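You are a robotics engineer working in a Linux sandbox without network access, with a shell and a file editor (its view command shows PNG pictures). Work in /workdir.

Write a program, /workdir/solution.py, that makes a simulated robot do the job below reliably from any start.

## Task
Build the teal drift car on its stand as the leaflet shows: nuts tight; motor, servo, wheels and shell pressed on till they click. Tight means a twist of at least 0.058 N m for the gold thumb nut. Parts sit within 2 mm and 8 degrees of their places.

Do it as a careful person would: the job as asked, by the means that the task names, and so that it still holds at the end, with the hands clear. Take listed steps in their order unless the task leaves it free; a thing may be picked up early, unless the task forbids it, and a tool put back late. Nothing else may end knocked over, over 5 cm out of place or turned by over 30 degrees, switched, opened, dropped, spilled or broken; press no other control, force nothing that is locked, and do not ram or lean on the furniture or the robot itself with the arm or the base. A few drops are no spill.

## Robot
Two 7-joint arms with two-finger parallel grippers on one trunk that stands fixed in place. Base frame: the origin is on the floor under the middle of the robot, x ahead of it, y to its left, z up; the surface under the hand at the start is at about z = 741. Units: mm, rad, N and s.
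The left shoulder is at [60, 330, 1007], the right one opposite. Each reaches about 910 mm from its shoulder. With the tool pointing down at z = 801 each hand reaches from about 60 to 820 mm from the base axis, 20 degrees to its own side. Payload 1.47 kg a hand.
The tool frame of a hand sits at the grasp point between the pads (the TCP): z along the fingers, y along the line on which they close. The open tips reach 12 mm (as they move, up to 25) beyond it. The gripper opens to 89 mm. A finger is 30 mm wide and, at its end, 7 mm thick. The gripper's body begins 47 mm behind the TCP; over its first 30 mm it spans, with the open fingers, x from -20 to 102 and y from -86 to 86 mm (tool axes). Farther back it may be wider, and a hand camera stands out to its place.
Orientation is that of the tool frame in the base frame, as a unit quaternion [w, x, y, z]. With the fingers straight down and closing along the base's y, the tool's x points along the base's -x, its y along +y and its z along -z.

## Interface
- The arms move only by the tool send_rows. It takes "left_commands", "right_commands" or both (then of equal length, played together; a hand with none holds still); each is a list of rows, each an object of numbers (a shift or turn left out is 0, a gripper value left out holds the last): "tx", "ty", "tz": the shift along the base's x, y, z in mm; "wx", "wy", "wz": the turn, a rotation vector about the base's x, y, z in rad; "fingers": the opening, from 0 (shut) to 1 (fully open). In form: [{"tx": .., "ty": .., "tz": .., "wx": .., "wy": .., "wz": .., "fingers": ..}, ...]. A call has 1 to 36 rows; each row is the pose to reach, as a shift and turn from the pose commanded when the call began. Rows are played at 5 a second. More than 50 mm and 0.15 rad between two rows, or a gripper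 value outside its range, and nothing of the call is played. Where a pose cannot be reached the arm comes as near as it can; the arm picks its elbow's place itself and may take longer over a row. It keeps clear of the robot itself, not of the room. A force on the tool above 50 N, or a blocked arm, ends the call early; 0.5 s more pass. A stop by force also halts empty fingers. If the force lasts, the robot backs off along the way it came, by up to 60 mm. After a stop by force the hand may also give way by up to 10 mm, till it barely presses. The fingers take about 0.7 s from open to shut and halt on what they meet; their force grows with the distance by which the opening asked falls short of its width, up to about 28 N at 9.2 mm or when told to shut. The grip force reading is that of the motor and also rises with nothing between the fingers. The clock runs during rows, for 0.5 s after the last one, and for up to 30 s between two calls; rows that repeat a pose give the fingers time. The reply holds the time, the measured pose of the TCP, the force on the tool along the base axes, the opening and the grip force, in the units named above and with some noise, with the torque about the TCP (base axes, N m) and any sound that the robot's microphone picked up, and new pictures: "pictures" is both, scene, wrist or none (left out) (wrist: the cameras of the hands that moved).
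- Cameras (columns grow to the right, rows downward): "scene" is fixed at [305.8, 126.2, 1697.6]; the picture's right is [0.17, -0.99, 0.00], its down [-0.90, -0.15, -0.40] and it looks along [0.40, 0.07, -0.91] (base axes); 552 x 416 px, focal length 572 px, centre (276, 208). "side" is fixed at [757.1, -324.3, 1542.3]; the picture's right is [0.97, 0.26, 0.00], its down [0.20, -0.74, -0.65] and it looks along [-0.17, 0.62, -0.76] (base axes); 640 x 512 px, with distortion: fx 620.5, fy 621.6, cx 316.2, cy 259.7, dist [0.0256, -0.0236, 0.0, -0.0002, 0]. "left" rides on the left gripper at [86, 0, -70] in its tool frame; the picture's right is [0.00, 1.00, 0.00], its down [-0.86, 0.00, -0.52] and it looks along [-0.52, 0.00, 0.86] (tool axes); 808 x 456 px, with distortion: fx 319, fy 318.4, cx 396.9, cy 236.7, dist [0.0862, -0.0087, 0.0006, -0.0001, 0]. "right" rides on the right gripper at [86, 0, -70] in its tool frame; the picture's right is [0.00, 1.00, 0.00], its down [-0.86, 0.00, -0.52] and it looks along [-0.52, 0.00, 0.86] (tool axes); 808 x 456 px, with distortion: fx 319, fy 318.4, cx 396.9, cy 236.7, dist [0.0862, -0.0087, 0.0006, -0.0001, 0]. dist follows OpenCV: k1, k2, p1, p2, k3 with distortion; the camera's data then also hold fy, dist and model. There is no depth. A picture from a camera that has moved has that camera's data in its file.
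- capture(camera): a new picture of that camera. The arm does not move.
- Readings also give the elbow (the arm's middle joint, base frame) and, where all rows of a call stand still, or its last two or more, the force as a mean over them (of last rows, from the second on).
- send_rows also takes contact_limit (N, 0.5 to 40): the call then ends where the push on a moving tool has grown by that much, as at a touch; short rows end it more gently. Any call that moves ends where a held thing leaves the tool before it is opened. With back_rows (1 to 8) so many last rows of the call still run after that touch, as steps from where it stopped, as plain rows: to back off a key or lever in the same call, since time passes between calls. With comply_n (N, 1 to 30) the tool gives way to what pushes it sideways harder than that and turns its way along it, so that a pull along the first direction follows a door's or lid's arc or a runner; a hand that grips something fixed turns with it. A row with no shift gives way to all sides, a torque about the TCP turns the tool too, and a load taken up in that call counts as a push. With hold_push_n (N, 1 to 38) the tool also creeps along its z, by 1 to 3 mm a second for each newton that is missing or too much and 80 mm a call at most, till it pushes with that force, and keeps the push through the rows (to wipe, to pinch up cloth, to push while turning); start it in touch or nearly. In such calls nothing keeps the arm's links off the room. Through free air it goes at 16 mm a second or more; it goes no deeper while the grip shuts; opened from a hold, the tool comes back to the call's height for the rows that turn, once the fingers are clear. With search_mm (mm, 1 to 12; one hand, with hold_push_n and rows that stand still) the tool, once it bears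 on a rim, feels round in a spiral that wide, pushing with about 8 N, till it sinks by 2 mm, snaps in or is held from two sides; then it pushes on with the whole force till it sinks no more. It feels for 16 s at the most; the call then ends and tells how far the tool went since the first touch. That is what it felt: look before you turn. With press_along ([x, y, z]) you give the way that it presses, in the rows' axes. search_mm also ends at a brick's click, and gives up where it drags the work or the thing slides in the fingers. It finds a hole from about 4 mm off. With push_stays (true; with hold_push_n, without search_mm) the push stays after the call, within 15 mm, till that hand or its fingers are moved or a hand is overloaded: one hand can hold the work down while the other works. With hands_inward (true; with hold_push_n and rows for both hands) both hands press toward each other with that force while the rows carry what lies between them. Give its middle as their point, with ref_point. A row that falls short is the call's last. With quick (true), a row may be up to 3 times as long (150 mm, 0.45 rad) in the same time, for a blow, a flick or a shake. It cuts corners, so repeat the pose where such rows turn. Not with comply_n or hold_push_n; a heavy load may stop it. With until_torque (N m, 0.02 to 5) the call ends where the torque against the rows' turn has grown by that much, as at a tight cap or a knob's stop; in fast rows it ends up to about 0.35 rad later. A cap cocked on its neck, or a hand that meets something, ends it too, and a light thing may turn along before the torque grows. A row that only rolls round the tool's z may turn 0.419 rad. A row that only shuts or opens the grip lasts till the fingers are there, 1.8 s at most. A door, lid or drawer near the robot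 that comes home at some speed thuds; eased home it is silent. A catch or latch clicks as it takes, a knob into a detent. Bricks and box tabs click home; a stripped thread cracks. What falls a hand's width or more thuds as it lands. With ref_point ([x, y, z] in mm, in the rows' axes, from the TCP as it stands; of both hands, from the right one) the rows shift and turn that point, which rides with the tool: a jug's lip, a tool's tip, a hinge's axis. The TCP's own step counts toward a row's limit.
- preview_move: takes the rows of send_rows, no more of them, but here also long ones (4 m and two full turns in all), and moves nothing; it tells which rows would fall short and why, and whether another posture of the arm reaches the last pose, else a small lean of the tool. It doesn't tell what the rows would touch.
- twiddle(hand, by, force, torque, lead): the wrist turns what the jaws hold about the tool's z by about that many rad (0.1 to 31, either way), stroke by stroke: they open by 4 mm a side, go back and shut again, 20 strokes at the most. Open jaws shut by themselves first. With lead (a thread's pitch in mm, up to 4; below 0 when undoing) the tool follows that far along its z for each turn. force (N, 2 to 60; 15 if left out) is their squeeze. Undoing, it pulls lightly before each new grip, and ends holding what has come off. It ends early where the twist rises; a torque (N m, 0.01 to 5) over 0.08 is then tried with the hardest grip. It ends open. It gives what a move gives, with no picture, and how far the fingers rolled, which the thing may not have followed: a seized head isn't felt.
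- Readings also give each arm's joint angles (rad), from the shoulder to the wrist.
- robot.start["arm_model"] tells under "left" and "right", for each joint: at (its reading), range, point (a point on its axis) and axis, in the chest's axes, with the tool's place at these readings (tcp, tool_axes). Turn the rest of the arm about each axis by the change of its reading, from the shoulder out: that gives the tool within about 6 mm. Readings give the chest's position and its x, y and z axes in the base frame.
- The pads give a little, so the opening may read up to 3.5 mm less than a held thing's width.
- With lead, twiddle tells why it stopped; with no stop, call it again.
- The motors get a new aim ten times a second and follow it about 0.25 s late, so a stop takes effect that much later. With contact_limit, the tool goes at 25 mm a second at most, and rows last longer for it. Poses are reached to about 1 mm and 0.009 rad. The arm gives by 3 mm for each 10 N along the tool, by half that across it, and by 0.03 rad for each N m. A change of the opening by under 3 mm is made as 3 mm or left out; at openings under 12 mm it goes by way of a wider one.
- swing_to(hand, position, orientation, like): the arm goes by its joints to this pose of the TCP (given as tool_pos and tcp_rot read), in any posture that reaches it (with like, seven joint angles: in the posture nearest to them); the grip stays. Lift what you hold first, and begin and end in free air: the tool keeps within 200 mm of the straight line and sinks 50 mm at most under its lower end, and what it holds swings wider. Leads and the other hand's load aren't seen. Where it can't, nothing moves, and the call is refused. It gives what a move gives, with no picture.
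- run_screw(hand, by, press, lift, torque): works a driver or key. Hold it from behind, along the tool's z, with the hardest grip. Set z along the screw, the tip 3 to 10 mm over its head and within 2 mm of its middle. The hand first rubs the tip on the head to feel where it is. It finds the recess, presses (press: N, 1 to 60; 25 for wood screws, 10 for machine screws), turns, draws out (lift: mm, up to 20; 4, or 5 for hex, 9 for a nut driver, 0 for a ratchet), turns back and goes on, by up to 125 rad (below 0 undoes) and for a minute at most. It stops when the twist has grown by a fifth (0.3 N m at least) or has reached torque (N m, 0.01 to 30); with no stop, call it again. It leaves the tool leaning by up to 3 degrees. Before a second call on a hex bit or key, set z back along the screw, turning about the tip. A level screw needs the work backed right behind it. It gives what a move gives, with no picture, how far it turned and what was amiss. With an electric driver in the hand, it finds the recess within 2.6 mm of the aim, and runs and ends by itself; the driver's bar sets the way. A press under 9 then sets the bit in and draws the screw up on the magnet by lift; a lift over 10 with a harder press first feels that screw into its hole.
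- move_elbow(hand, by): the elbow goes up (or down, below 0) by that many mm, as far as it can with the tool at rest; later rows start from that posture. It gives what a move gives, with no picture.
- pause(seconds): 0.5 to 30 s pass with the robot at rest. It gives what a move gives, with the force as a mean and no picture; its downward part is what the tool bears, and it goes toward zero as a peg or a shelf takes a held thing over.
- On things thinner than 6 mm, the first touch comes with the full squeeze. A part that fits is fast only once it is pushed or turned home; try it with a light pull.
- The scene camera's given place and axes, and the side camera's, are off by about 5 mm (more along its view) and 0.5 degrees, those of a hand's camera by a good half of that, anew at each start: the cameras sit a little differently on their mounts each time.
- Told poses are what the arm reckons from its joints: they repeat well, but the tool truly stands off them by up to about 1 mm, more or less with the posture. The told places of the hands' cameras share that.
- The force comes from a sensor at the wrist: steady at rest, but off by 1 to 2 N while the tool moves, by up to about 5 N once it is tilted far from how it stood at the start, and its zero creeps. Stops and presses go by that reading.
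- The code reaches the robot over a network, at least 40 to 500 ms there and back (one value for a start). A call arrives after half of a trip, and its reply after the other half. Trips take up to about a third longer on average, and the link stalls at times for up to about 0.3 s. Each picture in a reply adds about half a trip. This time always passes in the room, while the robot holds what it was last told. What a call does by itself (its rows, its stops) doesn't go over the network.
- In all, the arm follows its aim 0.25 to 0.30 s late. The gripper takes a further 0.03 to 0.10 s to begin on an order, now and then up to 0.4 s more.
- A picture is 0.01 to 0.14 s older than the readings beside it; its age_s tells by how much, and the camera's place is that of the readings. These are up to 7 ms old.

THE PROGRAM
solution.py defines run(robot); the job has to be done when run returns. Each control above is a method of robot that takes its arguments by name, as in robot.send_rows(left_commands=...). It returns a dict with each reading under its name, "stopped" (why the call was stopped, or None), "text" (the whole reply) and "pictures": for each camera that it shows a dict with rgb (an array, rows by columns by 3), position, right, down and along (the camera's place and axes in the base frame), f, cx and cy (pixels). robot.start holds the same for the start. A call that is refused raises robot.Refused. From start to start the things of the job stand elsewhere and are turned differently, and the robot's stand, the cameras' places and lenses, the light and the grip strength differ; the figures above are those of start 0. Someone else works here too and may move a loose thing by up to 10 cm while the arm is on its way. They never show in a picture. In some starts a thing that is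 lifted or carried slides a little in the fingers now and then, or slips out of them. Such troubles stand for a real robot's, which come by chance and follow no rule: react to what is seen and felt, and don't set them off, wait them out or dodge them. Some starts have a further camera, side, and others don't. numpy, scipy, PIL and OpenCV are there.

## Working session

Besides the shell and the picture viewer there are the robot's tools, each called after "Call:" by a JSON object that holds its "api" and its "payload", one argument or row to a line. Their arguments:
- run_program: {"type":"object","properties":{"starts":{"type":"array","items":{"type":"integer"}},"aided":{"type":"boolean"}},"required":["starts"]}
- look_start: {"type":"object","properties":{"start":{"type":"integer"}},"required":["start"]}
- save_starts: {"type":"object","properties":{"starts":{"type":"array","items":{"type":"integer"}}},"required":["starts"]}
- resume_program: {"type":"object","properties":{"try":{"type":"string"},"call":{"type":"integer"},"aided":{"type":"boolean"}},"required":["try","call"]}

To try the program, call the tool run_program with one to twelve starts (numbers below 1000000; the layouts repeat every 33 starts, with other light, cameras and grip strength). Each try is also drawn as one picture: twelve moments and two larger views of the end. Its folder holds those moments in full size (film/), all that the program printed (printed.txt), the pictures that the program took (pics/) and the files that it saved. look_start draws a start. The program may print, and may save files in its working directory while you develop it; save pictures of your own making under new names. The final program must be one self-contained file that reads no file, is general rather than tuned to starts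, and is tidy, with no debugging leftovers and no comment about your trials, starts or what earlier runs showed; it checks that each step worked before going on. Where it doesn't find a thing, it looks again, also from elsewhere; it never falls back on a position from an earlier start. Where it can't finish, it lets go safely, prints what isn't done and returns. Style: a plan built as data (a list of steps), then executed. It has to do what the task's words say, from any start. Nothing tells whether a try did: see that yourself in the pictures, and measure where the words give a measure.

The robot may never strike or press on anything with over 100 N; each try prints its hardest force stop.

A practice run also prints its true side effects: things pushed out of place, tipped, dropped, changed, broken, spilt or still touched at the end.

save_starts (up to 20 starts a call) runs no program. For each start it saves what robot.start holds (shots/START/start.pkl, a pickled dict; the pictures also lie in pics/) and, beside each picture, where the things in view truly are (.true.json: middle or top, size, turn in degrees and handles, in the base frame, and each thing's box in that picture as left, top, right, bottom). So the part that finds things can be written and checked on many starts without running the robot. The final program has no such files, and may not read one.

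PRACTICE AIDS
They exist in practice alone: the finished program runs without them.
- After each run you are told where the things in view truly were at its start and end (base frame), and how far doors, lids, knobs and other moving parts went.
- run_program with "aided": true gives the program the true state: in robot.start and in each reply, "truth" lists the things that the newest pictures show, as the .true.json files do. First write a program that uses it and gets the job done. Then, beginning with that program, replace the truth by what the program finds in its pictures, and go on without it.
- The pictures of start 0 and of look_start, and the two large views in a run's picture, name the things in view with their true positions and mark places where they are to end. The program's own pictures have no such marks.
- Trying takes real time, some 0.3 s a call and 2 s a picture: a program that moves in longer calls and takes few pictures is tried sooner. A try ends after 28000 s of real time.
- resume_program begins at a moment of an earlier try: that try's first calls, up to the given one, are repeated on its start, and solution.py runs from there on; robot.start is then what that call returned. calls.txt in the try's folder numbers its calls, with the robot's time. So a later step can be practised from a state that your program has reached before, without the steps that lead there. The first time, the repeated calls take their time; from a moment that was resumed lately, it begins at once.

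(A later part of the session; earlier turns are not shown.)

Call:
{"api": "run_program", "payload": {
  "starts": [256,257,258,260,261,262,263,349]
}}

```text
start 256: the program ran to its end; ended at 1134 s after 584 calls; force stops 0; side effects: none; picture: runs/048_start256/film.png
truly, at the start (base frame, mm): green speed controller middle [682.0, 163.0, 747.0], turned 33.0 degrees; yellow battery middle [763.0, 296.0, 747.0], turned 60.0 degrees; pink foam bumper middle [749.0, 394.0, 747.0], turned -48.0 degrees; red top deck middle [827.0, 169.0, 754.0], turned -72.0 degrees; orange kit motor middle [634.0, 301.0, 750.0], turned -102.0 degrees; blue steering servo middle [625.0, 232.0, 749.0], turned 100.0 degrees; gold thumb nut middle [653.0, 28.0, 748.0], turned 26.0 degrees; gold thumb nut middle [680.0, 279.0, 748.0], turned 70.0 degrees; white-spoked kit wheel middle [595.0, 367.0, 758.0], turned -2.0 degrees; white-spoked kit wheel middle [639.0, 365.0, 758.0], turned -2.0 degrees; white-spoked kit wheel middle [668.0, 91.0, 758.0], turned 179.0 degrees; white-spoked kit wheel middle [712.0, 91.0, 758.0], turned 179.0 degrees; teal body shell middle [780.0, -46.0, 764.0], turned -20.0 degrees; green start lamp middle [590.0, -240.0, 755.0], turned -81.0 degrees; red start lamp middle [658.0, -210.0, 755.0], turned -84.0 degrees; yellow start lamp middle [643.0, -275.0, 755.0], turned -95.0 degrees
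truly, at the end (base frame, mm): green speed controller middle [718.0, 226.0, 804.0], turned 90.0 degrees; yellow battery middle [700.0, 225.0, 804.0], turned -90.0 degrees; pink foam bumper middle [638.0, 225.0, 804.0], turned -90.0 degrees; red top deck middle [709.0, 225.0, 812.0], turned -90.0 degrees; orange kit motor middle [768.0, 223.0, 807.0], turned -89.0 degrees; blue steering servo middle [673.0, 225.0, 806.0], turned -90.0 degrees; gold thumb nut middle [733.0, 225.0, 819.0], turned -101.0 degrees; gold thumb nut middle [686.0, 225.0, 819.0], turned -22.0 degrees; white-spoked kit wheel middle [659.0, 251.0, 806.0], turned 0.0 degrees; white-spoked kit wheel middle [750.0, 252.0, 806.0], turned -180.0 degrees; white-spoked kit wheel middle [659.0, 199.0, 806.0], turned -180.0 degrees; white-spoked kit wheel middle [750.0, 199.0, 806.0], turned -180.0 degrees; teal body shell middle [704.0, 225.0, 823.0], turned -90.0 degrees; wheel rack middle [618.0, 366.0, 746.0], turned -92.0 degrees; kit chassis middle [705.0, 225.0, 810.0], turned -90.0 degrees

start 257: the program ran to its end; ended at 1139 s after 564 calls; force stops 0; side effects: none; picture: runs/048_start257/film.png
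truly, at the start (base frame, mm): green speed controller middle [708.0, 386.0, 747.0], turned 158.0 degrees; yellow battery middle [618.0, 359.0, 747.0], turned -44.0 degrees; pink foam bumper middle [536.0, 422.0, 747.0], turned 171.0 degrees; red top deck middle [793.0, 25.0, 754.0], turned -89.0 degrees; orange kit motor middle [723.0, -65.0, 750.0], turned 50.0 degrees; blue steering servo middle [562.0, 280.0, 749.0], turned -96.0 degrees; gold thumb nut middle [790.0, -97.0, 748.0], turned 66.0 degrees; gold thumb nut middle [442.0, 156.0, 746.0], turned 166.0 degrees; white-spoked kit wheel middle [644.0, 220.0, 758.0], turned -27.0 degrees; white-spoked kit wheel middle [683.0, 200.0, 758.0], turned -27.0 degrees; white-spoked kit wheel middle [572.0, 49.0, 758.0], turned 150.0 degrees; white-spoked kit wheel middle [610.0, 27.0, 758.0], turned 150.0 degrees; teal body shell middle [665.0, -138.0, 764.0], turned -92.0 degrees; green start lamp middle [540.0, -340.0, 755.0], turned -81.0 degrees; red start lamp middle [608.0, -310.0, 755.0], turned -84.0 degrees; kit chassis middle [655.0, 125.0, 810.0], turned -90.0 degrees
truly, at the end (base frame, mm): green speed controller middle [668.0, 126.0, 804.0], turned -90.0 degrees; yellow battery middle [650.0, 125.0, 804.0], turned 90.0 degrees; pink foam bumper middle [588.0, 125.0, 804.0], turned 91.0 degrees; red top deck middle [660.0, 126.0, 812.0], turned -89.0 degrees; orange kit motor middle [718.0, 124.0, 807.0], turned -90.0 degrees; blue steering servo middle [623.0, 125.0, 806.0], turned -89.0 degrees; gold thumb nut middle [683.0, 126.0, 819.0], turned 104.0 degrees; gold thumb nut middle [636.0, 125.0, 819.0], turned -157.0 degrees; white-spoked kit wheel middle [609.0, 151.0, 806.0], turned 1.0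 degrees; white-spoked kit wheel middle [700.0, 152.0, 806.0], turned -180.0 degrees; white-spoked kit wheel middle [609.0, 99.0, 806.0], turned -180.0 degrees; white-spoked kit wheel middle [700.0, 100.0, 806.0], turned -180.0 degrees; teal body shell middle [654.0, 125.0, 823.0], turned -90.0 degrees; kit chassis middle [655.0, 125.0, 810.0], turned -90.0 degrees; wheel rack middle [665.0, 209.0, 746.0], turned -117.0 degrees; green start lamp middle [540.0, -340.0, 755.0], turned -81.0 degrees
press the shell on: the shell is not where it was

start 258: the program ran to its end; ended at 1028 s after 524 calls; force stops 0; side effects: none; picture: runs/048_start258/film.png
truly, at the start (base frame, mm): green speed controller middle [777.0, 348.0, 747.0], turned 107.0 degrees; yellow battery middle [687.0, 271.0, 747.0], turned -21.0 degrees; pink foam bumper middle [738.0, 184.0, 747.0], turned -18.0 degrees; red top deck middle [759.0, 24.0, 754.0], turned -86.0 degrees; orange kit motor middle [444.0, 184.0, 748.0], turned -139.0 degrees; blue steering servo middle [798.0, 276.0, 749.0], turned 133.0 degrees; gold thumb nut middle [515.0, 147.0, 748.0], turned -10.0 degrees; gold thumb nut middle [672.0, 213.0, 748.0], turned -63.0 degrees; white-spoked kit wheel middle [550.0, 215.0, 758.0], turned -13.0 degrees; white-spoked kit wheel middle [593.0, 205.0, 758.0], turned -13.0 degrees; white-spoked kit wheel middle [603.0, 17.0, 758.0], turned 149.0 degrees; white-spoked kit wheel middle [641.0, -6.0, 758.0], turned 149.0 degrees; teal body shell middle [684.0, -113.0, 764.0], turned -67.0 degrees; wheel rack middle [570.0, 210.0, 746.0], turned -103.0 degrees; kit chassis middle [655.0, 125.0, 810.0], turned -90.0 degrees
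truly, at the end (base frame, mm): green speed controller middle [669.0, 125.0, 804.0], turned 90.0 degrees; yellow battery middle [650.0, 125.0, 804.0], turned 90.0 degrees; pink foam bumper middle [588.0, 125.0, 804.0], turned -90.0 degrees; red top deck middle [660.0, 125.0, 812.0], turned -90.0 degrees; orange kit motor middle [718.0, 123.0, 807.0], turned -90.0 degrees; blue steering servo middle [624.0, 125.0, 806.0], turned -90.0 degrees; gold thumb nut middle [683.0, 125.0, 819.0], turned -144.0 degrees; gold thumb nut middle [637.0, 125.0, 819.0], turned -153.0 degrees; white-spoked kit wheel middle [610.0, 151.0, 806.0], turned 0.0 degrees; white-spoked kit wheel middle [701.0, 151.0, 806.0], turned 0.0 degrees; white-spoked kit wheel middle [701.0, 99.0, 806.0], turned 180.0 degrees; white-spoked kit wheel middle [610.0, 99.0, 806.0], turned 180.0 degrees; teal body shell middle [654.0, 125.0, 823.0], turned -90.0 degrees; wheel rack middle [570.0, 210.0, 746.0], turned -103.0 degrees; blue gantry beam middle [552.0, -575.0, 755.0], turned -90.0 degrees; kit chassis middle [656.0, 125.0, 810.0], turned -90.0 degrees

start 260: the program ran to its end; ended at 1142 s after 576 calls; force stops 0; side effects: none; picture: runs/048_start260/film.png
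truly, at the start (base frame, mm): green speed controller middle [543.0, 319.0, 747.0], turned -160.0 degrees; yellow battery middle [492.0, 260.0, 747.0], turned -16.0 degrees; pink foam bumper middle [764.0, 173.0, 747.0], turned 118.0 degrees; red top deck middle [743.0, 8.0, 754.0], turned -94.0 degrees; orange kit motor middle [750.0, 373.0, 750.0], turned -95.0 degrees; blue steering servo middle [816.0, 159.0, 749.0], turned -143.0 degrees; gold thumb nut middle [563.0, 151.0, 748.0], turned -36.0 degrees; gold thumb nut middle [733.0, -79.0, 748.0], turned 137.0 degrees; white-spoked kit wheel middle [606.0, 217.0, 758.0], turned 34.0 degrees; white-spoked kit wheel middle [643.0, 242.0, 758.0], turned 34.0 degrees; white-spoked kit wheel middle [627.0, 9.0, 758.0], turned -151.0 degrees; white-spoked kit wheel middle [665.0, 30.0, 758.0], turned -151.0 degrees; teal body shell middle [782.0, -163.0, 764.0], turned 72.0 degrees; wheel rack middle [624.0, 229.0, 746.0], turned -56.0 degrees; kit chassis middle [656.0, 125.0, 810.0], turned -90.0 degrees
truly, at the end (base frame, mm): green speed controller middle [668.0, 125.0, 804.0], turned 91.0 degrees; yellow battery middle [650.0, 125.0, 804.0], turned 91.0 degrees; pink foam bumper middle [588.0, 124.0, 804.0], turned 91.0 degrees; red top deck middle [660.0, 125.0, 812.0], turned -90.0 degrees; orange kit motor middle [718.0, 124.0, 807.0], turned -89.0 degrees; blue steering servo middle [624.0, 125.0, 806.0], turned -89.0 degrees; gold thumb nut middle [637.0, 125.0, 819.0], turned -164.0 degrees; gold thumb nut middle [683.0, 125.0, 819.0], turned 146.0 degrees; white-spoked kit wheel middle [610.0, 98.0, 806.0], turned 1.0 degrees; white-spoked kit wheel middle [701.0, 100.0, 806.0], turned -179.0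 degrees; white-spoked kit wheel middle [700.0, 152.0, 806.0], turned 1.0 degrees; white-spoked kit wheel middle [609.0, 151.0, 806.0], turned -179.0 degrees; teal body shell middle [654.0, 125.0, 823.0], turned -90.0 degrees; wheel rack middle [624.0, 229.0, 746.0], turned -56.0 degrees; kit chassis middle [656.0, 125.0, 810.0], turned -89.0 degrees; green start lamp middle [540.0, -340.0, 755.0], turned -81.0 degrees
press the motor in: stopped (left hand): the arm was blocked (forearm on something outside)
press the motor in: stopped (left hand): the arm was blocked
press the motor in: stopped (left hand): the arm was blocked (forearm on something outside)
press the motor in: stopped (left hand): the arm was blocked (forearm on something outside)
press the motor in: stopped (left hand): the arm was blocked
press the motor in: stopped (left hand): the arm was blocked (forearm on something outside)
press the motor in: stopped (left hand): the arm was blocked (forearm on something outside)

start 261: the program ran to its end; ended at 1285 s after 614 calls; force stops 0; side effects: none; picture: runs/048_start261/film.png
truly, at the start (base frame, mm): green speed controller middle [707.0, -13.0, 747.0], turned 56.0 degrees; yellow battery middle [735.0, 261.0, 747.0], turned -17.0 degrees; pink foam bumper middle [560.0, 269.0, 747.0], turned -5.0 degrees; red top deck middle [621.0, -45.0, 754.0], turned -104.0 degrees; orange kit motor middle [470.0, 222.0, 748.0], turned -120.0 degrees; blue steering servo middle [571.0, 311.0, 749.0], turned 38.0 degrees; gold thumb nut middle [537.0, 233.0, 748.0], turned -37.0 degrees; gold thumb nut middle [699.0, -83.0, 748.0], turned 179.0 degrees; white-spoked kit wheel middle [566.0, 191.0, 758.0], turned -2.0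 degrees; white-spoked kit wheel middle [610.0, 190.0, 758.0], turned -2.0 degrees; white-spoked kit wheel middle [611.0, 67.0, 758.0], turned 168.0 degrees; white-spoked kit wheel middle [654.0, 57.0, 758.0], turned 168.0 degrees; teal body shell middle [459.0, 59.0, 763.0], turned -165.0 degrees; wheel rack middle [587.0, 190.0, 746.0], turned -92.0 degrees; kit chassis middle [655.0, 125.0, 810.0], turned -90.0 degrees; wheel rack middle [632.0, 62.0, 746.0], turned -102.0 degrees
truly, at the end (base frame, mm): green speed controller middle [669.0, 125.0, 804.0], turned 90.0 degrees; yellow battery middle [650.0, 125.0, 804.0], turned 90.0 degrees; pink foam bumper middle [588.0, 125.0, 804.0], turned 90.0 degrees; red top deck middle [660.0, 125.0, 812.0], turned -90.0 degrees; orange kit motor middle [718.0, 123.0, 807.0], turned -90.0 degrees; blue steering servo middle [624.0, 125.0, 806.0], turned -90.0 degrees; gold thumb nut middle [637.0, 125.0, 819.0], turned -27.0 degrees; gold thumb nut middle [683.0, 125.0, 819.0], turned -161.0 degrees; white-spoked kit wheel middle [610.0, 99.0, 806.0], turned 180.0 degrees; white-spoked kit wheel middle [701.0, 99.0, 806.0], turned 180.0 degrees; white-spoked kit wheel middle [610.0, 151.0, 806.0], turned 0.0 degrees; white-spoked kit wheel middle [701.0, 151.0, 806.0], turned -180.0 degrees; teal body shell middle [654.0, 125.0, 823.0], turned -90.0 degrees; wheel rack middle [587.0, 191.0, 746.0], turned -91.0 degrees; kit chassis middle [656.0, 125.0, 810.0], turned -90.0 degrees; wheel rack middle [632.0, 63.0, 746.0], turned -103.0 degrees
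set the speed controller in: the speed controller is not where it was

start 262: the program ran to its end; ended at 1235 s after 517 calls; force stops 0; side effects: none; picture: runs/048_start262/film.png
truly, at the start (base frame, mm): green speed controller middle [692.0, 276.0, 747.0], turned 3.0 degrees; yellow battery middle [720.0, 343.0, 747.0], turned -98.0 degrees; pink foam bumper middle [570.0, 125.0, 747.0], turned -45.0 degrees; red top deck middle [791.0, 66.0, 754.0], turned -108.0 degrees; orange kit motor middle [722.0, 103.0, 750.0], turned -40.0 degrees; blue steering servo middle [792.0, 159.0, 749.0], turned 34.0 degrees; gold thumb nut middle [691.0, 35.0, 748.0], turned -5.0 degrees; gold thumb nut middle [535.0, 171.0, 748.0], turned -30.0 degrees; white-spoked kit wheel middle [570.0, 312.0, 758.0], turned 23.0 degrees; white-spoked kit wheel middle [611.0, 329.0, 758.0], turned 23.0 degrees; white-spoked kit wheel middle [591.0, 56.0, 758.0], turned -177.0 degrees; white-spoked kit wheel middle [635.0, 59.0, 758.0], turned -177.0 degrees; teal body shell middle [574.0, -57.0, 764.0], turned 66.0 degrees; wheel rack middle [613.0, 57.0, 746.0], turned -87.0 degrees; wheel rack middle [590.0, 320.0, 746.0], turned -67.0 degrees; kit chassis middle [655.0, 175.0, 810.0], turned -90.0 degrees
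truly, at the end (base frame, mm): green speed controller middle [669.0, 175.0, 804.0], turned -90.0 degrees; yellow battery middle [650.0, 175.0, 804.0], turned -90.0 degrees; pink foam bumper middle [588.0, 175.0, 804.0], turned 90.0 degrees; red top deck middle [660.0, 175.0, 812.0], turned -90.0 degrees; orange kit motor middle [718.0, 173.0, 807.0], turned -91.0 degrees; blue steering servo middle [624.0, 175.0, 806.0], turned -90.0 degrees; gold thumb nut middle [637.0, 175.0, 819.0], turned 94.0 degrees; gold thumb nut middle [683.0, 175.0, 819.0], turned -4.0 degrees; white-spoked kit wheel middle [701.0, 201.0, 806.0], turned -180.0 degrees; white-spoked kit wheel middle [610.0, 201.0, 806.0], turned 0.0 degrees; white-spoked kit wheel middle [610.0, 149.0, 806.0], turned 180.0 degrees; white-spoked kit wheel middle [701.0, 149.0, 806.0], turned 0.0 degrees; teal body shell middle [654.0, 175.0, 823.0], turned -90.0 degrees; wheel rack middle [591.0, 321.0, 746.0], turned -67.0 degrees; kit chassis middle [656.0, 175.0, 810.0], turned -90.0 degrees; wheel rack middle [614.0, 57.0, 746.0], turned -87.0 degrees

start 263: the program ran to its end; ended at 1244 s after 620 calls; force stops 0; side effects: none; picture: runs/048_start263/film.png
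truly, at the start (base frame, mm): green speed controller middle [587.0, 357.0, 747.0], turned 82.0 degrees; yellow battery middle [693.0, 327.0, 747.0], turned -121.0 degrees; pink foam bumper middle [742.0, 411.0, 747.0], turned 99.0 degrees; red top deck middle [703.0, 59.0, 754.0], turned -72.0 degrees; orange kit motor middle [553.0, 211.0, 750.0], turned 56.0 degrees; blue steering servo middle [643.0, 310.0, 749.0], turned 107.0 degrees; gold thumb nut middle [808.0, -3.0, 748.0], turned -153.0 degrees; gold thumb nut middle [741.0, 189.0, 748.0], turned -180.0 degrees; white-spoked kit wheel middle [642.0, 203.0, 758.0], turned -26.0 degrees; white-spoked kit wheel middle [682.0, 184.0, 758.0], turned -26.0 degrees; white-spoked kit wheel middle [571.0, 28.0, 758.0], turned -155.0 degrees; white-spoked kit wheel middle [611.0, 46.0, 758.0], turned -155.0 degrees; teal body shell middle [444.0, -20.0, 762.0], turned -49.0 degrees; kit chassis middle [656.0, 125.0, 810.0], turned -90.0 degrees; wheel rack middle [661.0, 194.0, 746.0], turned -116.0 degrees; wheel rack middle [591.0, 37.0, 746.0], turned -65.0 degrees
truly, at the end (base frame, mm): green speed controller middle [668.0, 125.0, 804.0], turned 90.0 degrees; yellow battery middle [650.0, 125.0, 804.0], turned 89.0 degrees; pink foam bumper middle [588.0, 126.0, 804.0], turned 89.0 degrees; red top deck middle [660.0, 125.0, 812.0], turned -90.0 degrees; orange kit motor middle [718.0, 123.0, 807.0], turned -91.0 degrees; blue steering servo middle [623.0, 125.0, 806.0], turned -90.0 degrees; gold thumb nut middle [683.0, 125.0, 819.0], turned -142.0 degrees; gold thumb nut middle [636.0, 125.0, 819.0], turned 56.0 degrees; white-spoked kit wheel middle [700.0, 99.0, 806.0], turned 180.0 degrees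; white-spoked kit wheel middle [609.0, 99.0, 806.0], turned 180.0 degrees; white-spoked kit wheel middle [700.0, 151.0, 806.0], turned 0.0 degrees; white-spoked kit wheel middle [609.0, 152.0, 806.0], turned 180.0 degrees; teal body shell middle [654.0, 125.0, 823.0], turned -90.0 degrees; blue gantry beam middle [552.0, -575.0, 755.0], turned -90.0 degrees; kit chassis middle [655.0, 125.0, 810.0], turned -90.0 degrees; wheel rack middle [662.0, 194.0, 746.0], turned -115.0 degrees
set the bumper on its pins: the part slipped out of the fingers
set the bumper on its pins: the bumper cannot be taken where it lies
set the bumper on its pins: the part slipped out of the fingers

start 349: the program ran to its end; ended at 1339 s after 613 calls; force stops 0; side effects: none; picture: runs/048_start349/film.png
truly, at the start (base frame, mm): green speed controller middle [791.0, 111.0, 747.0], turned 20.0 degrees; yellow battery middle [784.0, 198.0, 747.0], turned 103.0 degrees; pink foam bumper middle [717.0, 393.0, 747.0], turned -135.0 degrees; red top deck middle [728.0, -16.0, 754.0], turned -77.0 degrees; orange kit motor middle [544.0, 370.0, 750.0], turned -161.0 degrees; blue steering servo middle [735.0, 142.0, 749.0], turned 6.0 degrees; gold thumb nut middle [685.0, -195.0, 748.0], turned -18.0 degrees; gold thumb nut middle [605.0, 76.0, 748.0], turned -16.0 degrees; white-spoked kit wheel middle [612.0, 266.0, 758.0], turned -32.0 degrees; white-spoked kit wheel middle [650.0, 243.0, 758.0], turned -32.0 degrees; white-spoked kit wheel middle [599.0, -14.0, 758.0], turned 176.0 degrees; white-spoked kit wheel middle [643.0, -17.0, 758.0], turned 176.0 degrees; teal body shell middle [671.0, -123.0, 764.0], turned -97.0 degrees
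truly, at the end (base frame, mm): green speed controller middle [668.0, 125.0, 804.0], turned 91.0 degrees; yellow battery middle [650.0, 125.0, 804.0], turned 91.0 degrees; pink foam bumper middle [588.0, 124.0, 804.0], turned -90.0 degrees; red top deck middle [660.0, 126.0, 812.0], turned -89.0 degrees; blue steering servo middle [623.0, 125.0, 806.0], turned -89.0 degrees; gold thumb nut middle [683.0, 125.0, 819.0], turned -110.0 degrees; gold thumb nut middle [636.0, 125.0, 819.0], turned 92.0 degrees; white-spoked kit wheel middle [609.0, 151.0, 806.0], turned 1.0 degrees; white-spoked kit wheel middle [700.0, 152.0, 806.0], turned 1.0 degrees; white-spoked kit wheel middle [701.0, 99.0, 806.0], turned 1.0 degrees; white-spoked kit wheel middle [610.0, 98.0, 806.0], turned 1.0 degrees; teal body shell middle [654.0, 125.0, 823.0], turned -89.0 degrees; wheel rack middle [630.0, 255.0, 746.0], turned -122.0 degrees; blue gantry beam middle [552.0, -575.0, 755.0], turned -90.0 degrees; kit chassis middle [655.0, 125.0, 810.0], turned -89.0 degrees; green start lamp middle [540.0, -340.0, 755.0], turned -81.0 degrees
press the servo in: the servo cannot be taken where it lies
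set the speed controller in: the speed controller is not where it was
```

```bash
cd /workdir; ls; ls runs/048_start260; cat runs/048_start260/printed.txt; head -80 runs/048_start260/calls.txt
```

```text
L.py
armfit.py
audit.py
build.sh
cal5.pkl
cal8r.pkl
cam0.py
col.py
dev0.py
dev1.py
dev2.py
dim_ch.py
dim_parts.py
dim_shell.py
dims.py
drops.py
dv.py
ed.py
exp.py
exp_drop.py
final.sh
ft.py
gridcal.py
inj.py
lib0.py
meas.py
mont.py
off.py
orth.py
p1.py
p2.py
p3.py
p4.py
p5.py
pics
plot.py
runs
s0.txt
s1.txt
shots
sim.py
simr.py
solution.py
src
start0
stiff.py
t.py
t2.py
t_23.py
t_ch.py
t_end.py
t_flip.py
t_gap.py
t_l.py
t_r.py
t_sc.py
t_sh.py
t_sh2.py
t_sh3.py
t_tw.py
t_wh.py
util.py
v
view001.pkl
view002.pkl
view003.pkl
view004.pkl
view005.pkl
view006.pkl
calls.txt
film
film.png
pics
printed.txt
solution.py
press the motor in: stopped (left hand): the arm was blocked (forearm on something outside)
press the motor in: stopped (left hand): the arm was blocked
press the motor in: stopped (left hand): the arm was blocked (forearm on something outside)
press the motor in: stopped (left hand): the arm was blocked (forearm on something outside)
press the motor in: stopped (left hand): the arm was blocked
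press the motor in: stopped (left hand): the arm was blocked (forearm on something outside)
press the motor in: stopped (left hand): the arm was blocked (forearm on something outside)
1 0.1 s capture
2 3.2 s swing_to
3 6.1 s swing_to
4 7.2 s swing_to
5 8.4 s swing_to
6 9.5 s swing_to
7 10.6 s swing_to
8 11.8 s swing_to
9 12.9 s swing_to
10 14.8 s swing_to
11 14.8 s capture
12 17.1 s swing_to
13 17.2 s capture
14 19.5 s swing_to
15 19.6 s capture
16 22.1 s swing_to
17 22.2 s capture
18 23.7 s swing_to
19 23.8 s capture
20 25.6 s swing_to
21 25.7 s capture
22 30.2 s swing_to
23 30.3 s capture
24 43.2 s send_rows
25 45.9 s swing_to
26 47.6 s swing_to
27 47.7 s capture
28 50.2 s send_rows
29 50.3 s capture
30 51.9 s send_rows
31 53.1 s send_rows
32 56.0 s send_rows
33 57.0 s swing_to
34 58.0 s swing_to
35 59.0 s swing_to
36 60.8 s swing_to
37 61.8 s swing_to
38 61.9 s capture
39 63.7 s send_rows
40 63.8 s capture
41 65.1 s send_rows
42 66.7 s send_rows
43 67.9 s send_rows
44 68.9 s send_rows
45 70.2 s send_rows
46 72.2 s send_rows
47 74.0 s send_rows
48 74.1 s capture
49 75.7 s send_rows
50 76.6 s swing_to
51 76.7 s capture
52 77.9 s send_rows
53 79.7 s send_rows
54 80.9 s send_rows
55 82.2 s send_rows
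56 83.4 s send_rows
57 84.6 s send_rows
58 86.7 s send_rows
59 87.7 s send_rows
60 89.3 s send_rows
61 92.6 s send_rows
62 94.8 s swing_to
63 95.8 s swing_to
64 95.9 s capture
65 98.5 s send_rows
66 98.6 s capture
67 100.3 s send_rows
68 101.5 s send_rows
69 103.4 s send_rows
70 105.2 s swing_to
71 107.2 s swing_to
72 108.3 s swing_to
73 109.5 s swing_to
74 110.6 s swing_to
75 111.8 s swing_to
76 111.9 s capture
77 114.4 s send_rows
78 116.2 s send_rows
79 117.4 s send_rows
80 119.5 s send_rows
```

```bash
cd /workdir; cat src/e_arm.py
```

```text
# ---------------------------------------------------------------- boxes and the robot's own shape

class Boxes:
    """Oriented boxes, made from (x, y, z) ranges in a frame."""

    def __init__(self, spans=(), frame=np.eye(4)):
        spans = np.array(spans, float).reshape(-1, 3, 2)
        self.centres, self.halves = apply(frame, spans.mean(2)), np.ptp(spans, axis=2) / 2
        self.axes = np.broadcast_to(frame[:3, :3], (len(spans), 3, 3))

    def __add__(self, other):
        total = Boxes()
        for name in ('centres', 'halves', 'axes'):
            setattr(total, name, np.concatenate([getattr(self, name), getattr(other, name)]))
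        return total

    def distance(self, points):
        """From each point to each box."""
        x, y, z = (abs(points @ axis.T - (axis * self.centres).sum(1)) - half
                   for axis, half in zip(self.axes.transpose(2, 0, 1), self.halves.T))
        outside = np.sqrt(np.maximum(x, 0) ** 2 + np.maximum(y, 0) ** 2 + np.maximum(z, 0) ** 2)
        return outside + np.minimum(np.maximum(np.maximum(x, y), z), 0)

    def clearance(self, spans, frames, most=20):
        """The least gap to boxes with these ranges in each of the frames, by separating axes."""
        own = Boxes(spans)
        centres = own.centres @ frames[:, :3, :3].transpose(0, 2, 1) + frames[:, None, :3, 3]
        frame, mine, other = np.nonzero(self.distance(centres) - np.linalg.norm(own.halves, axis=1)[:, None] < most)
        turn = np.tensordot(frames[:, :3, :3], self.axes, (1, 1))[frame, :, other].transpose(1, 2, 0).copy()
        offset = np.einsum('nck,nc->kn', frames[frame, :3, :3], self.centres[other] - centres[frame, mine])
        a, b, size = own.halves.T[:, mine], self.halves.T[:, other], abs(turn)
        gaps = np.maximum(abs(offset) - a - (size * b).sum(1),
                          abs((offset[:, None] * turn).sum(0)) - b - (size * a[:, None]).sum(0)).max(0)
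        near, one, two = gaps < most, [1, 2, 0], [2, 0, 1]
        turn, size, offset, a, b = turn[..., near], size[..., near], offset[:, None, near], a[:, None, near], b[:, near]
        edges = (abs(offset[two] * turn[one] - offset[one] * turn[two]) - a[one] * size[two] - a[two] * size[one]
                 - b[one] * size[:, two] - b[two] * size[:, one] - 1e-3) / np.sqrt(np.maximum(1 - size ** 2, 1e-8))
        edges[size > 0.9999] = -np.inf
        least = np.full(len(frames), float(most))
        np.minimum.at(least, frame[near], np.maximum(gaps[near], edges.max((0, 1))))
        return least


WIDEST = 88.8
STRAIGHT = 0.62
CAMERA = pose((86.3, 0, -69.7), orthonormal(np.array([Y, (-0.856, 0, -0.517), (-0.517, 0, 0.856)]).T))
GRIPPER_BODY = [(both(26), both(53), (-80, -44)), (both(36), both(53), (-160, -80)), ((-59, 0), both(20), (-125, -75)),
                ((0, 80), both(10), (-130, -82)), ((64, 107), both(19), (-102, -59))]
LINKS = [(1, (0, 0, 0), (0, 75, 0), 45), (1, (0, 70, 20), (0, 70, 110), 45), (1, (0, 70, 110), (0, 0, 190), 50),
         (2, (0, 0, 190), (52, 0, 293), 52), (3, (52, 0, 293), (52, 75, 293), 50), (3, (52, 75, 293), (0, 75, 370), 48),
         (3, (0, 75, 370), (-25, 0, 400), 48), (4, (-25, 0, 400), (-25, 0, 480), 45),
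         (4, (-25, 0, 480), (-25, 68, 570), 32), (4, (-25, 62, 570), (-25, 62, 645), 36),
         (5, (-25, 0, 635), (-101, 0, 635), 50), (5, (-101, 0, 610), (-101, 0, 730), 42)]


def tip_depth(width):
    """How far the finger tips reach beyond the TCP at that opening."""
    return np.sqrt(55 ** 2 - (width / 2 - 8.93) ** 2) - 29.74


def pad_spans(narrow, wide):
    """The room that the pads take as they move between two openings, in the tool's frame."""
    depths = tip_depth(np.linspace(narrow, wide, 5))
    tip, root, inner, outer = depths.max(), depths.min() - 39, narrow / 2, wide / 2
    layers = [(15, outer + 6.5, tip - 2.5), (12.5, outer + 6.5, tip), (8.5, outer + 11.5, tip - 7.5)]
    return [(both(x), (s * inner, s * y), (root, z)) for x, y, z in layers for s in (-1, 1)]


def hand_spans(narrow, wide):
    """The same for the whole hand; all but the pads are given some mm to spare."""
    tip = tip_depth(np.linspace(narrow, wide, 5)).max()
    levers = [(both(x), (s * (narrow / 2 - 1), s * (wide / 2 + y)), (-90, tip - z))
              for x, y, z in ((16, 21, 39), (16, 34, 47), (10, 52, 57)) for s in (-1, 1)]
    return pad_spans(narrow, wide) + levers + GRIPPER_BODY


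class Kinematics:
    """An arm's joints as screws, taken back to the posture in which all of them read zero."""

    def __init__(self, model, chest):
        self.limits = np.array(model['range'], float)
        self.set_screws(unit(np.array(model['axis'], float)), np.array(model['point'], float) + chest)
        back = self.links(-np.array([model['at']], float))[0]
        self.tool = back[6] @ pose(np.array(model['tcp']) + chest, orthonormal(np.array(model['tool_axes']).T))
        self.set_screws((back[:, :3, :3] @ self.axes[..., None])[..., 0],
                        np.array([apply(frame, point) for frame, point in zip(back, self.points)]))
        self.shoulder = self.points[1]
        mirror = np.array([1, np.sign(self.shoulder[1]), 1])
        balls = [(link, *(self.shoulder + mirror * point), 1, radius)
                 for link, start, stop, radius in LINKS for point in np.linspace(start, stop, 4)]
        self.balls = np.array(balls)

    def set_screws(self, axes, points):
        self.axes, self.points, self.screws = axes, points, np.zeros((7, 4, 4))
        self.screws[:, :3, :3] = np.cross(np.eye(3), axes[:, None])
        self.screws[:, :3, 3] = np.cross(points, axes)

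    def links(self, joints):
        """How each link has moved from the zero posture, for each row of joint angles."""
        angles = joints[..., None, None]
        moves = np.eye(4) + np.sin(angles) * self.screws + (1 - np.cos(angles)) * (self.screws @ self.screws)
        for k in range(1, 7):
            moves[:, k] = moves[:, k - 1] @ moves[:, k]
        return moves

    def forward(self, joints):
        """The tool's poses and Jacobians."""
        links = self.links(joints)
        tools = links[:, 6] @ self.tool
        axes = (links[..., :3, :3] @ self.axes[..., None])[..., 0]
        points = (links[..., :3, :3] @ self.points[..., None])[..., 0] + links[..., :3, 3]
        return tools, np.concatenate([np.cross(axes, tools[:, None, :3, 3] - points), axes], 2).transpose(0, 2, 1)

    def seeds(self, goals, swivel):
        """Postures to start the search from: elbow up, the tool down and turned like the goal."""
        side, away = self.axes[0, 2], goals[:, :3, 3] - self.shoulder
        joints = np.tile([0, 0.5, swivel, 1.5, 0, 1.1, 0], (len(goals), 1))
        joints[:, 0] = np.sign(side) * heading(away.T) - 0.7 * swivel
        relative = self.forward(joints)[0][:, :3, :3].transpose(0, 2, 1) @ goals[:, :3, :3]
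        roll = np.arctan2(relative[:, 1, 0] - relative[:, 0, 1], relative[:, 0, 0] + relative[:, 1, 1])
        joints[:, 6] = roll * np.sign(self.axes[6] @ self.tool[:3, 2])
        return joints

    def solve(self, goals, joints, rounds=12):
        """Postures for the goals that keep the third joint of the given ones, and which of them get there."""
        joints, free = np.array(joints, float), [0, 1, 3, 4, 5, 6]
        for _ in range(rounds):
            tools, slopes = self.forward(joints)
            slopes = slopes[:, :, free] / np.repeat([300, 1], 3)[:, None]
            errors = np.c_[(goals[:, :3, 3] - tools[:, :3, 3]) / 300,
                           Rotation.from_matrix(goals[:, :3, :3] @ tools[:, :3, :3].transpose(0, 2, 1)).as_rotvec()]
            across, size = slopes.transpose(0, 2, 1), (errors ** 2).sum(1)
            step = np.linalg.solve(across @ slopes + (1e-4 + 0.1 * size[:, None, None]) * np.eye(6),
                                   across @ errors[..., None])[..., 0]
            joints[:, free] += step / np.maximum(1, abs(step).max(1, keepdims=True) / 0.5)
            joints = np.clip(joints, self.limits[:, 0] + 0.1, self.limits[:, 1] - 0.1)
            joints[:, 3] = np.maximum(joints[:, 3], STRAIGHT)
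        return joints, size < 1e-6

    def gaps(self, joints, boxes):
        """The gap to the boxes all along the arm's links, for each posture."""
        centres = self.links(joints)[:, self.balls[:, 0].astype(int), :3] @ self.balls[:, 1:5, None]
        return boxes.distance(centres[..., 0]).min(2) - self.balls[:, 5]


# ---------------------------------------------------------------- moving an arm

class Arm:
    """One arm: where it was sent (`aim`), where it is (`tool`), what it holds (`load`), feels and hears.

    The told place of its camera is truer than that of its tool; `bias` carries the one over to the other.
    """

    def __init__(self, robot, hand):
        self.robot, self.hand = robot, hand
        self.model = Kinematics(robot.start['arm_model'][hand], np.round(robot.start['chest position']))
        self.mount, self.calibrated = np.eye(4), False
        self.zero, self.bias, self.load, self.sounds = np.zeros(3), np.zeros(3), None, []
        self.take_readings(robot.start)
        self.aim, self.opening = self.tool, WIDEST

    def take_readings(self, reply):
        def read(name):
            return np.array(reply[f'{self.hand}_{name}'], float)

        self.tool = pose(read('tool_pos') + self.bias, Rotation.from_quat(np.roll(read('tcp_rot'), -1)).as_matrix())
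        self.joints, self.width = read('joint angles'), float(read('gripper_width'))
        self.raw_force, self.squeeze, self.stopped = read('wrist_force'), read('grip_force'), reply.get('stopped')
        self.sounds += re.findall('[a-z]+', str(reply.get('heard') or ''))

    def call(self, control, may_stop=False, **arguments):
        try:
            self.take_readings(getattr(self.robot, control)(**arguments))
        except self.robot.Refused as refusal:
            raise NoWay(f'a move was refused ({refusal})') from None
        if self.load and ('left the tool' in (self.stopped or '') or self.width < self.load.grip.width - 7):
            self.aim, self.load.held, self.load = self.tool, None, None
            raise Mishap('the part slipped out of the fingers')
        if self.stopped and not may_stop:
            self.aim = self.tool
            raise Trouble(self.stopped.split(';')[0])

    @property
    def force(self):
        return self.raw_force - self.zero

    @property
    def clicked(self):
        """Whether a part was heard to click, and not to pop out again."""
        return next((sound != 'pop' for sound in reversed(self.sounds) if sound in ('snap', 'click', 'pop')), False)

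    def tare(self):
        self.zero = self.raw_force

    def follow(self, path, openings=(), **limits):
        """Sends the tool through these poses, one a row. Returns whether it got to the end within the limits."""
        rows = [dict(zip(('tx', 'ty', 'tz', 'wx', 'wy', 'wz'), np.r_[
            target[:3, 3] - self.aim[:3, 3], rotvec(target[:3, :3] @ self.aim[:3, :3].T)].tolist())) for target in path]
        for row, opening in zip(rows, openings):
            self.opening = float(np.clip(opening, 0, WIDEST))
            row['fingers'] = self.opening / WIDEST
        self.call('send_rows', bool(limits), **{f'{self.hand}_commands': rows}, **limits)
        if self.stopped:
            passed = [at for ends in zip([self.aim] + path, path) for at in [ends[0]] + self.line(*ends, 1, 0.01)]
            path = [min(passed, key=lambda at: np.linalg.norm(step_between(at, self.tool)))]
        self.aim = path[-1]
        return not self.stopped

    @staticmethod
    def line(start, stop, speed, turn_step=0.12):
        """The poses of a straight move at that many mm a second."""
        shift, turn = stop[:3, 3] - start[:3, 3], rotvec(stop[:3, :3] @ start[:3, :3].T)
        count = int(np.ceil(max(np.linalg.norm(shift) * 5 / speed, np.linalg.norm(turn) / turn_step, 1)))
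        return [pose(start[:3, 3] + shift * k / count, rot(turn * k / count) @ start[:3, :3])
                for k in range(1, count + 1)]

    def move(self, *goals, speed=100, **limits):
        path = [self.aim]
        for goal in goals:
            path += self.line(path[-1], goal, speed)
        path = path[1:] + path[-1:]
        return all(self.follow(path[k:k + 36], **limits) for k in range(0, len(path), 36))

    def grip(self, opening):
        self.follow([self.aim] * 2, [opening] * 2)

    def release(self):
        """Lets go of whatever the fingers have caught that is not their load."""
        if not self.load and self.squeeze > 3 and self.width > 1:
            self.grip(self.width + 8)

    def swing(self, goal, joints):
        quaternion = np.roll(Rotation.from_matrix(goal[:3, :3]).as_quat(), 1)
        self.call('swing_to', hand=self.hand, position=(goal[:3, 3] - self.bias).tolist(),
                  orientation=quaternion.tolist(), like=joints.tolist())
        self.aim = goal

    def twiddle(self, by, torque, lead):
        """Turns what is between the fingers, and lets go. Returns whether the twist rose to that torque."""
        self.call('twiddle', True, hand=self.hand, by=float(by), torque=torque, lead=lead)
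        self.aim, self.opening, stopped = self.tool, self.width, self.stopped or ''
        self.release()
        return 'rose to the torque' in stopped

    def lean(self, push, square):
        """Changes the aim so that the tool pushes with that force, and keeps it turned like `square`."""
        change, along = push + self.force, self.tool[:3, 2]
        slopes = self.model.forward(self.joints[None])[1][0]
        give = slopes @ slopes[:3].T @ change / 1e6
        shift = give[:3] + 0.15 * change + 0.1 * along * (along @ change)
        turn = rot(give[3:] + 0.7 * rotvec(square[:3, :3] @ self.tool[:3, :3].T))
        self.move(pose(self.aim[:3, 3] + shift, turn @ self.aim[:3, :3]), speed=15)

    def look(self):
        """A picture from the hand's camera, with the fingers as screens."""
        view = View(self.robot.capture(camera=self.hand)['pictures'][self.hand], self.mount)
        view.tool = view.told @ inv(CAMERA)
        change = view.tool[:3, 3] - self.tool[:3, 3]
        self.tool, self.aim, self.bias = view.tool, shifted(self.aim, change), self.bias + change
        fingers = [block(*span, 'black') for span in hand_spans(self.width, self.width + 5)[:10]]
        view.screens = [(Shape(fingers, spacing=50), view.tool)]
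        return view
```

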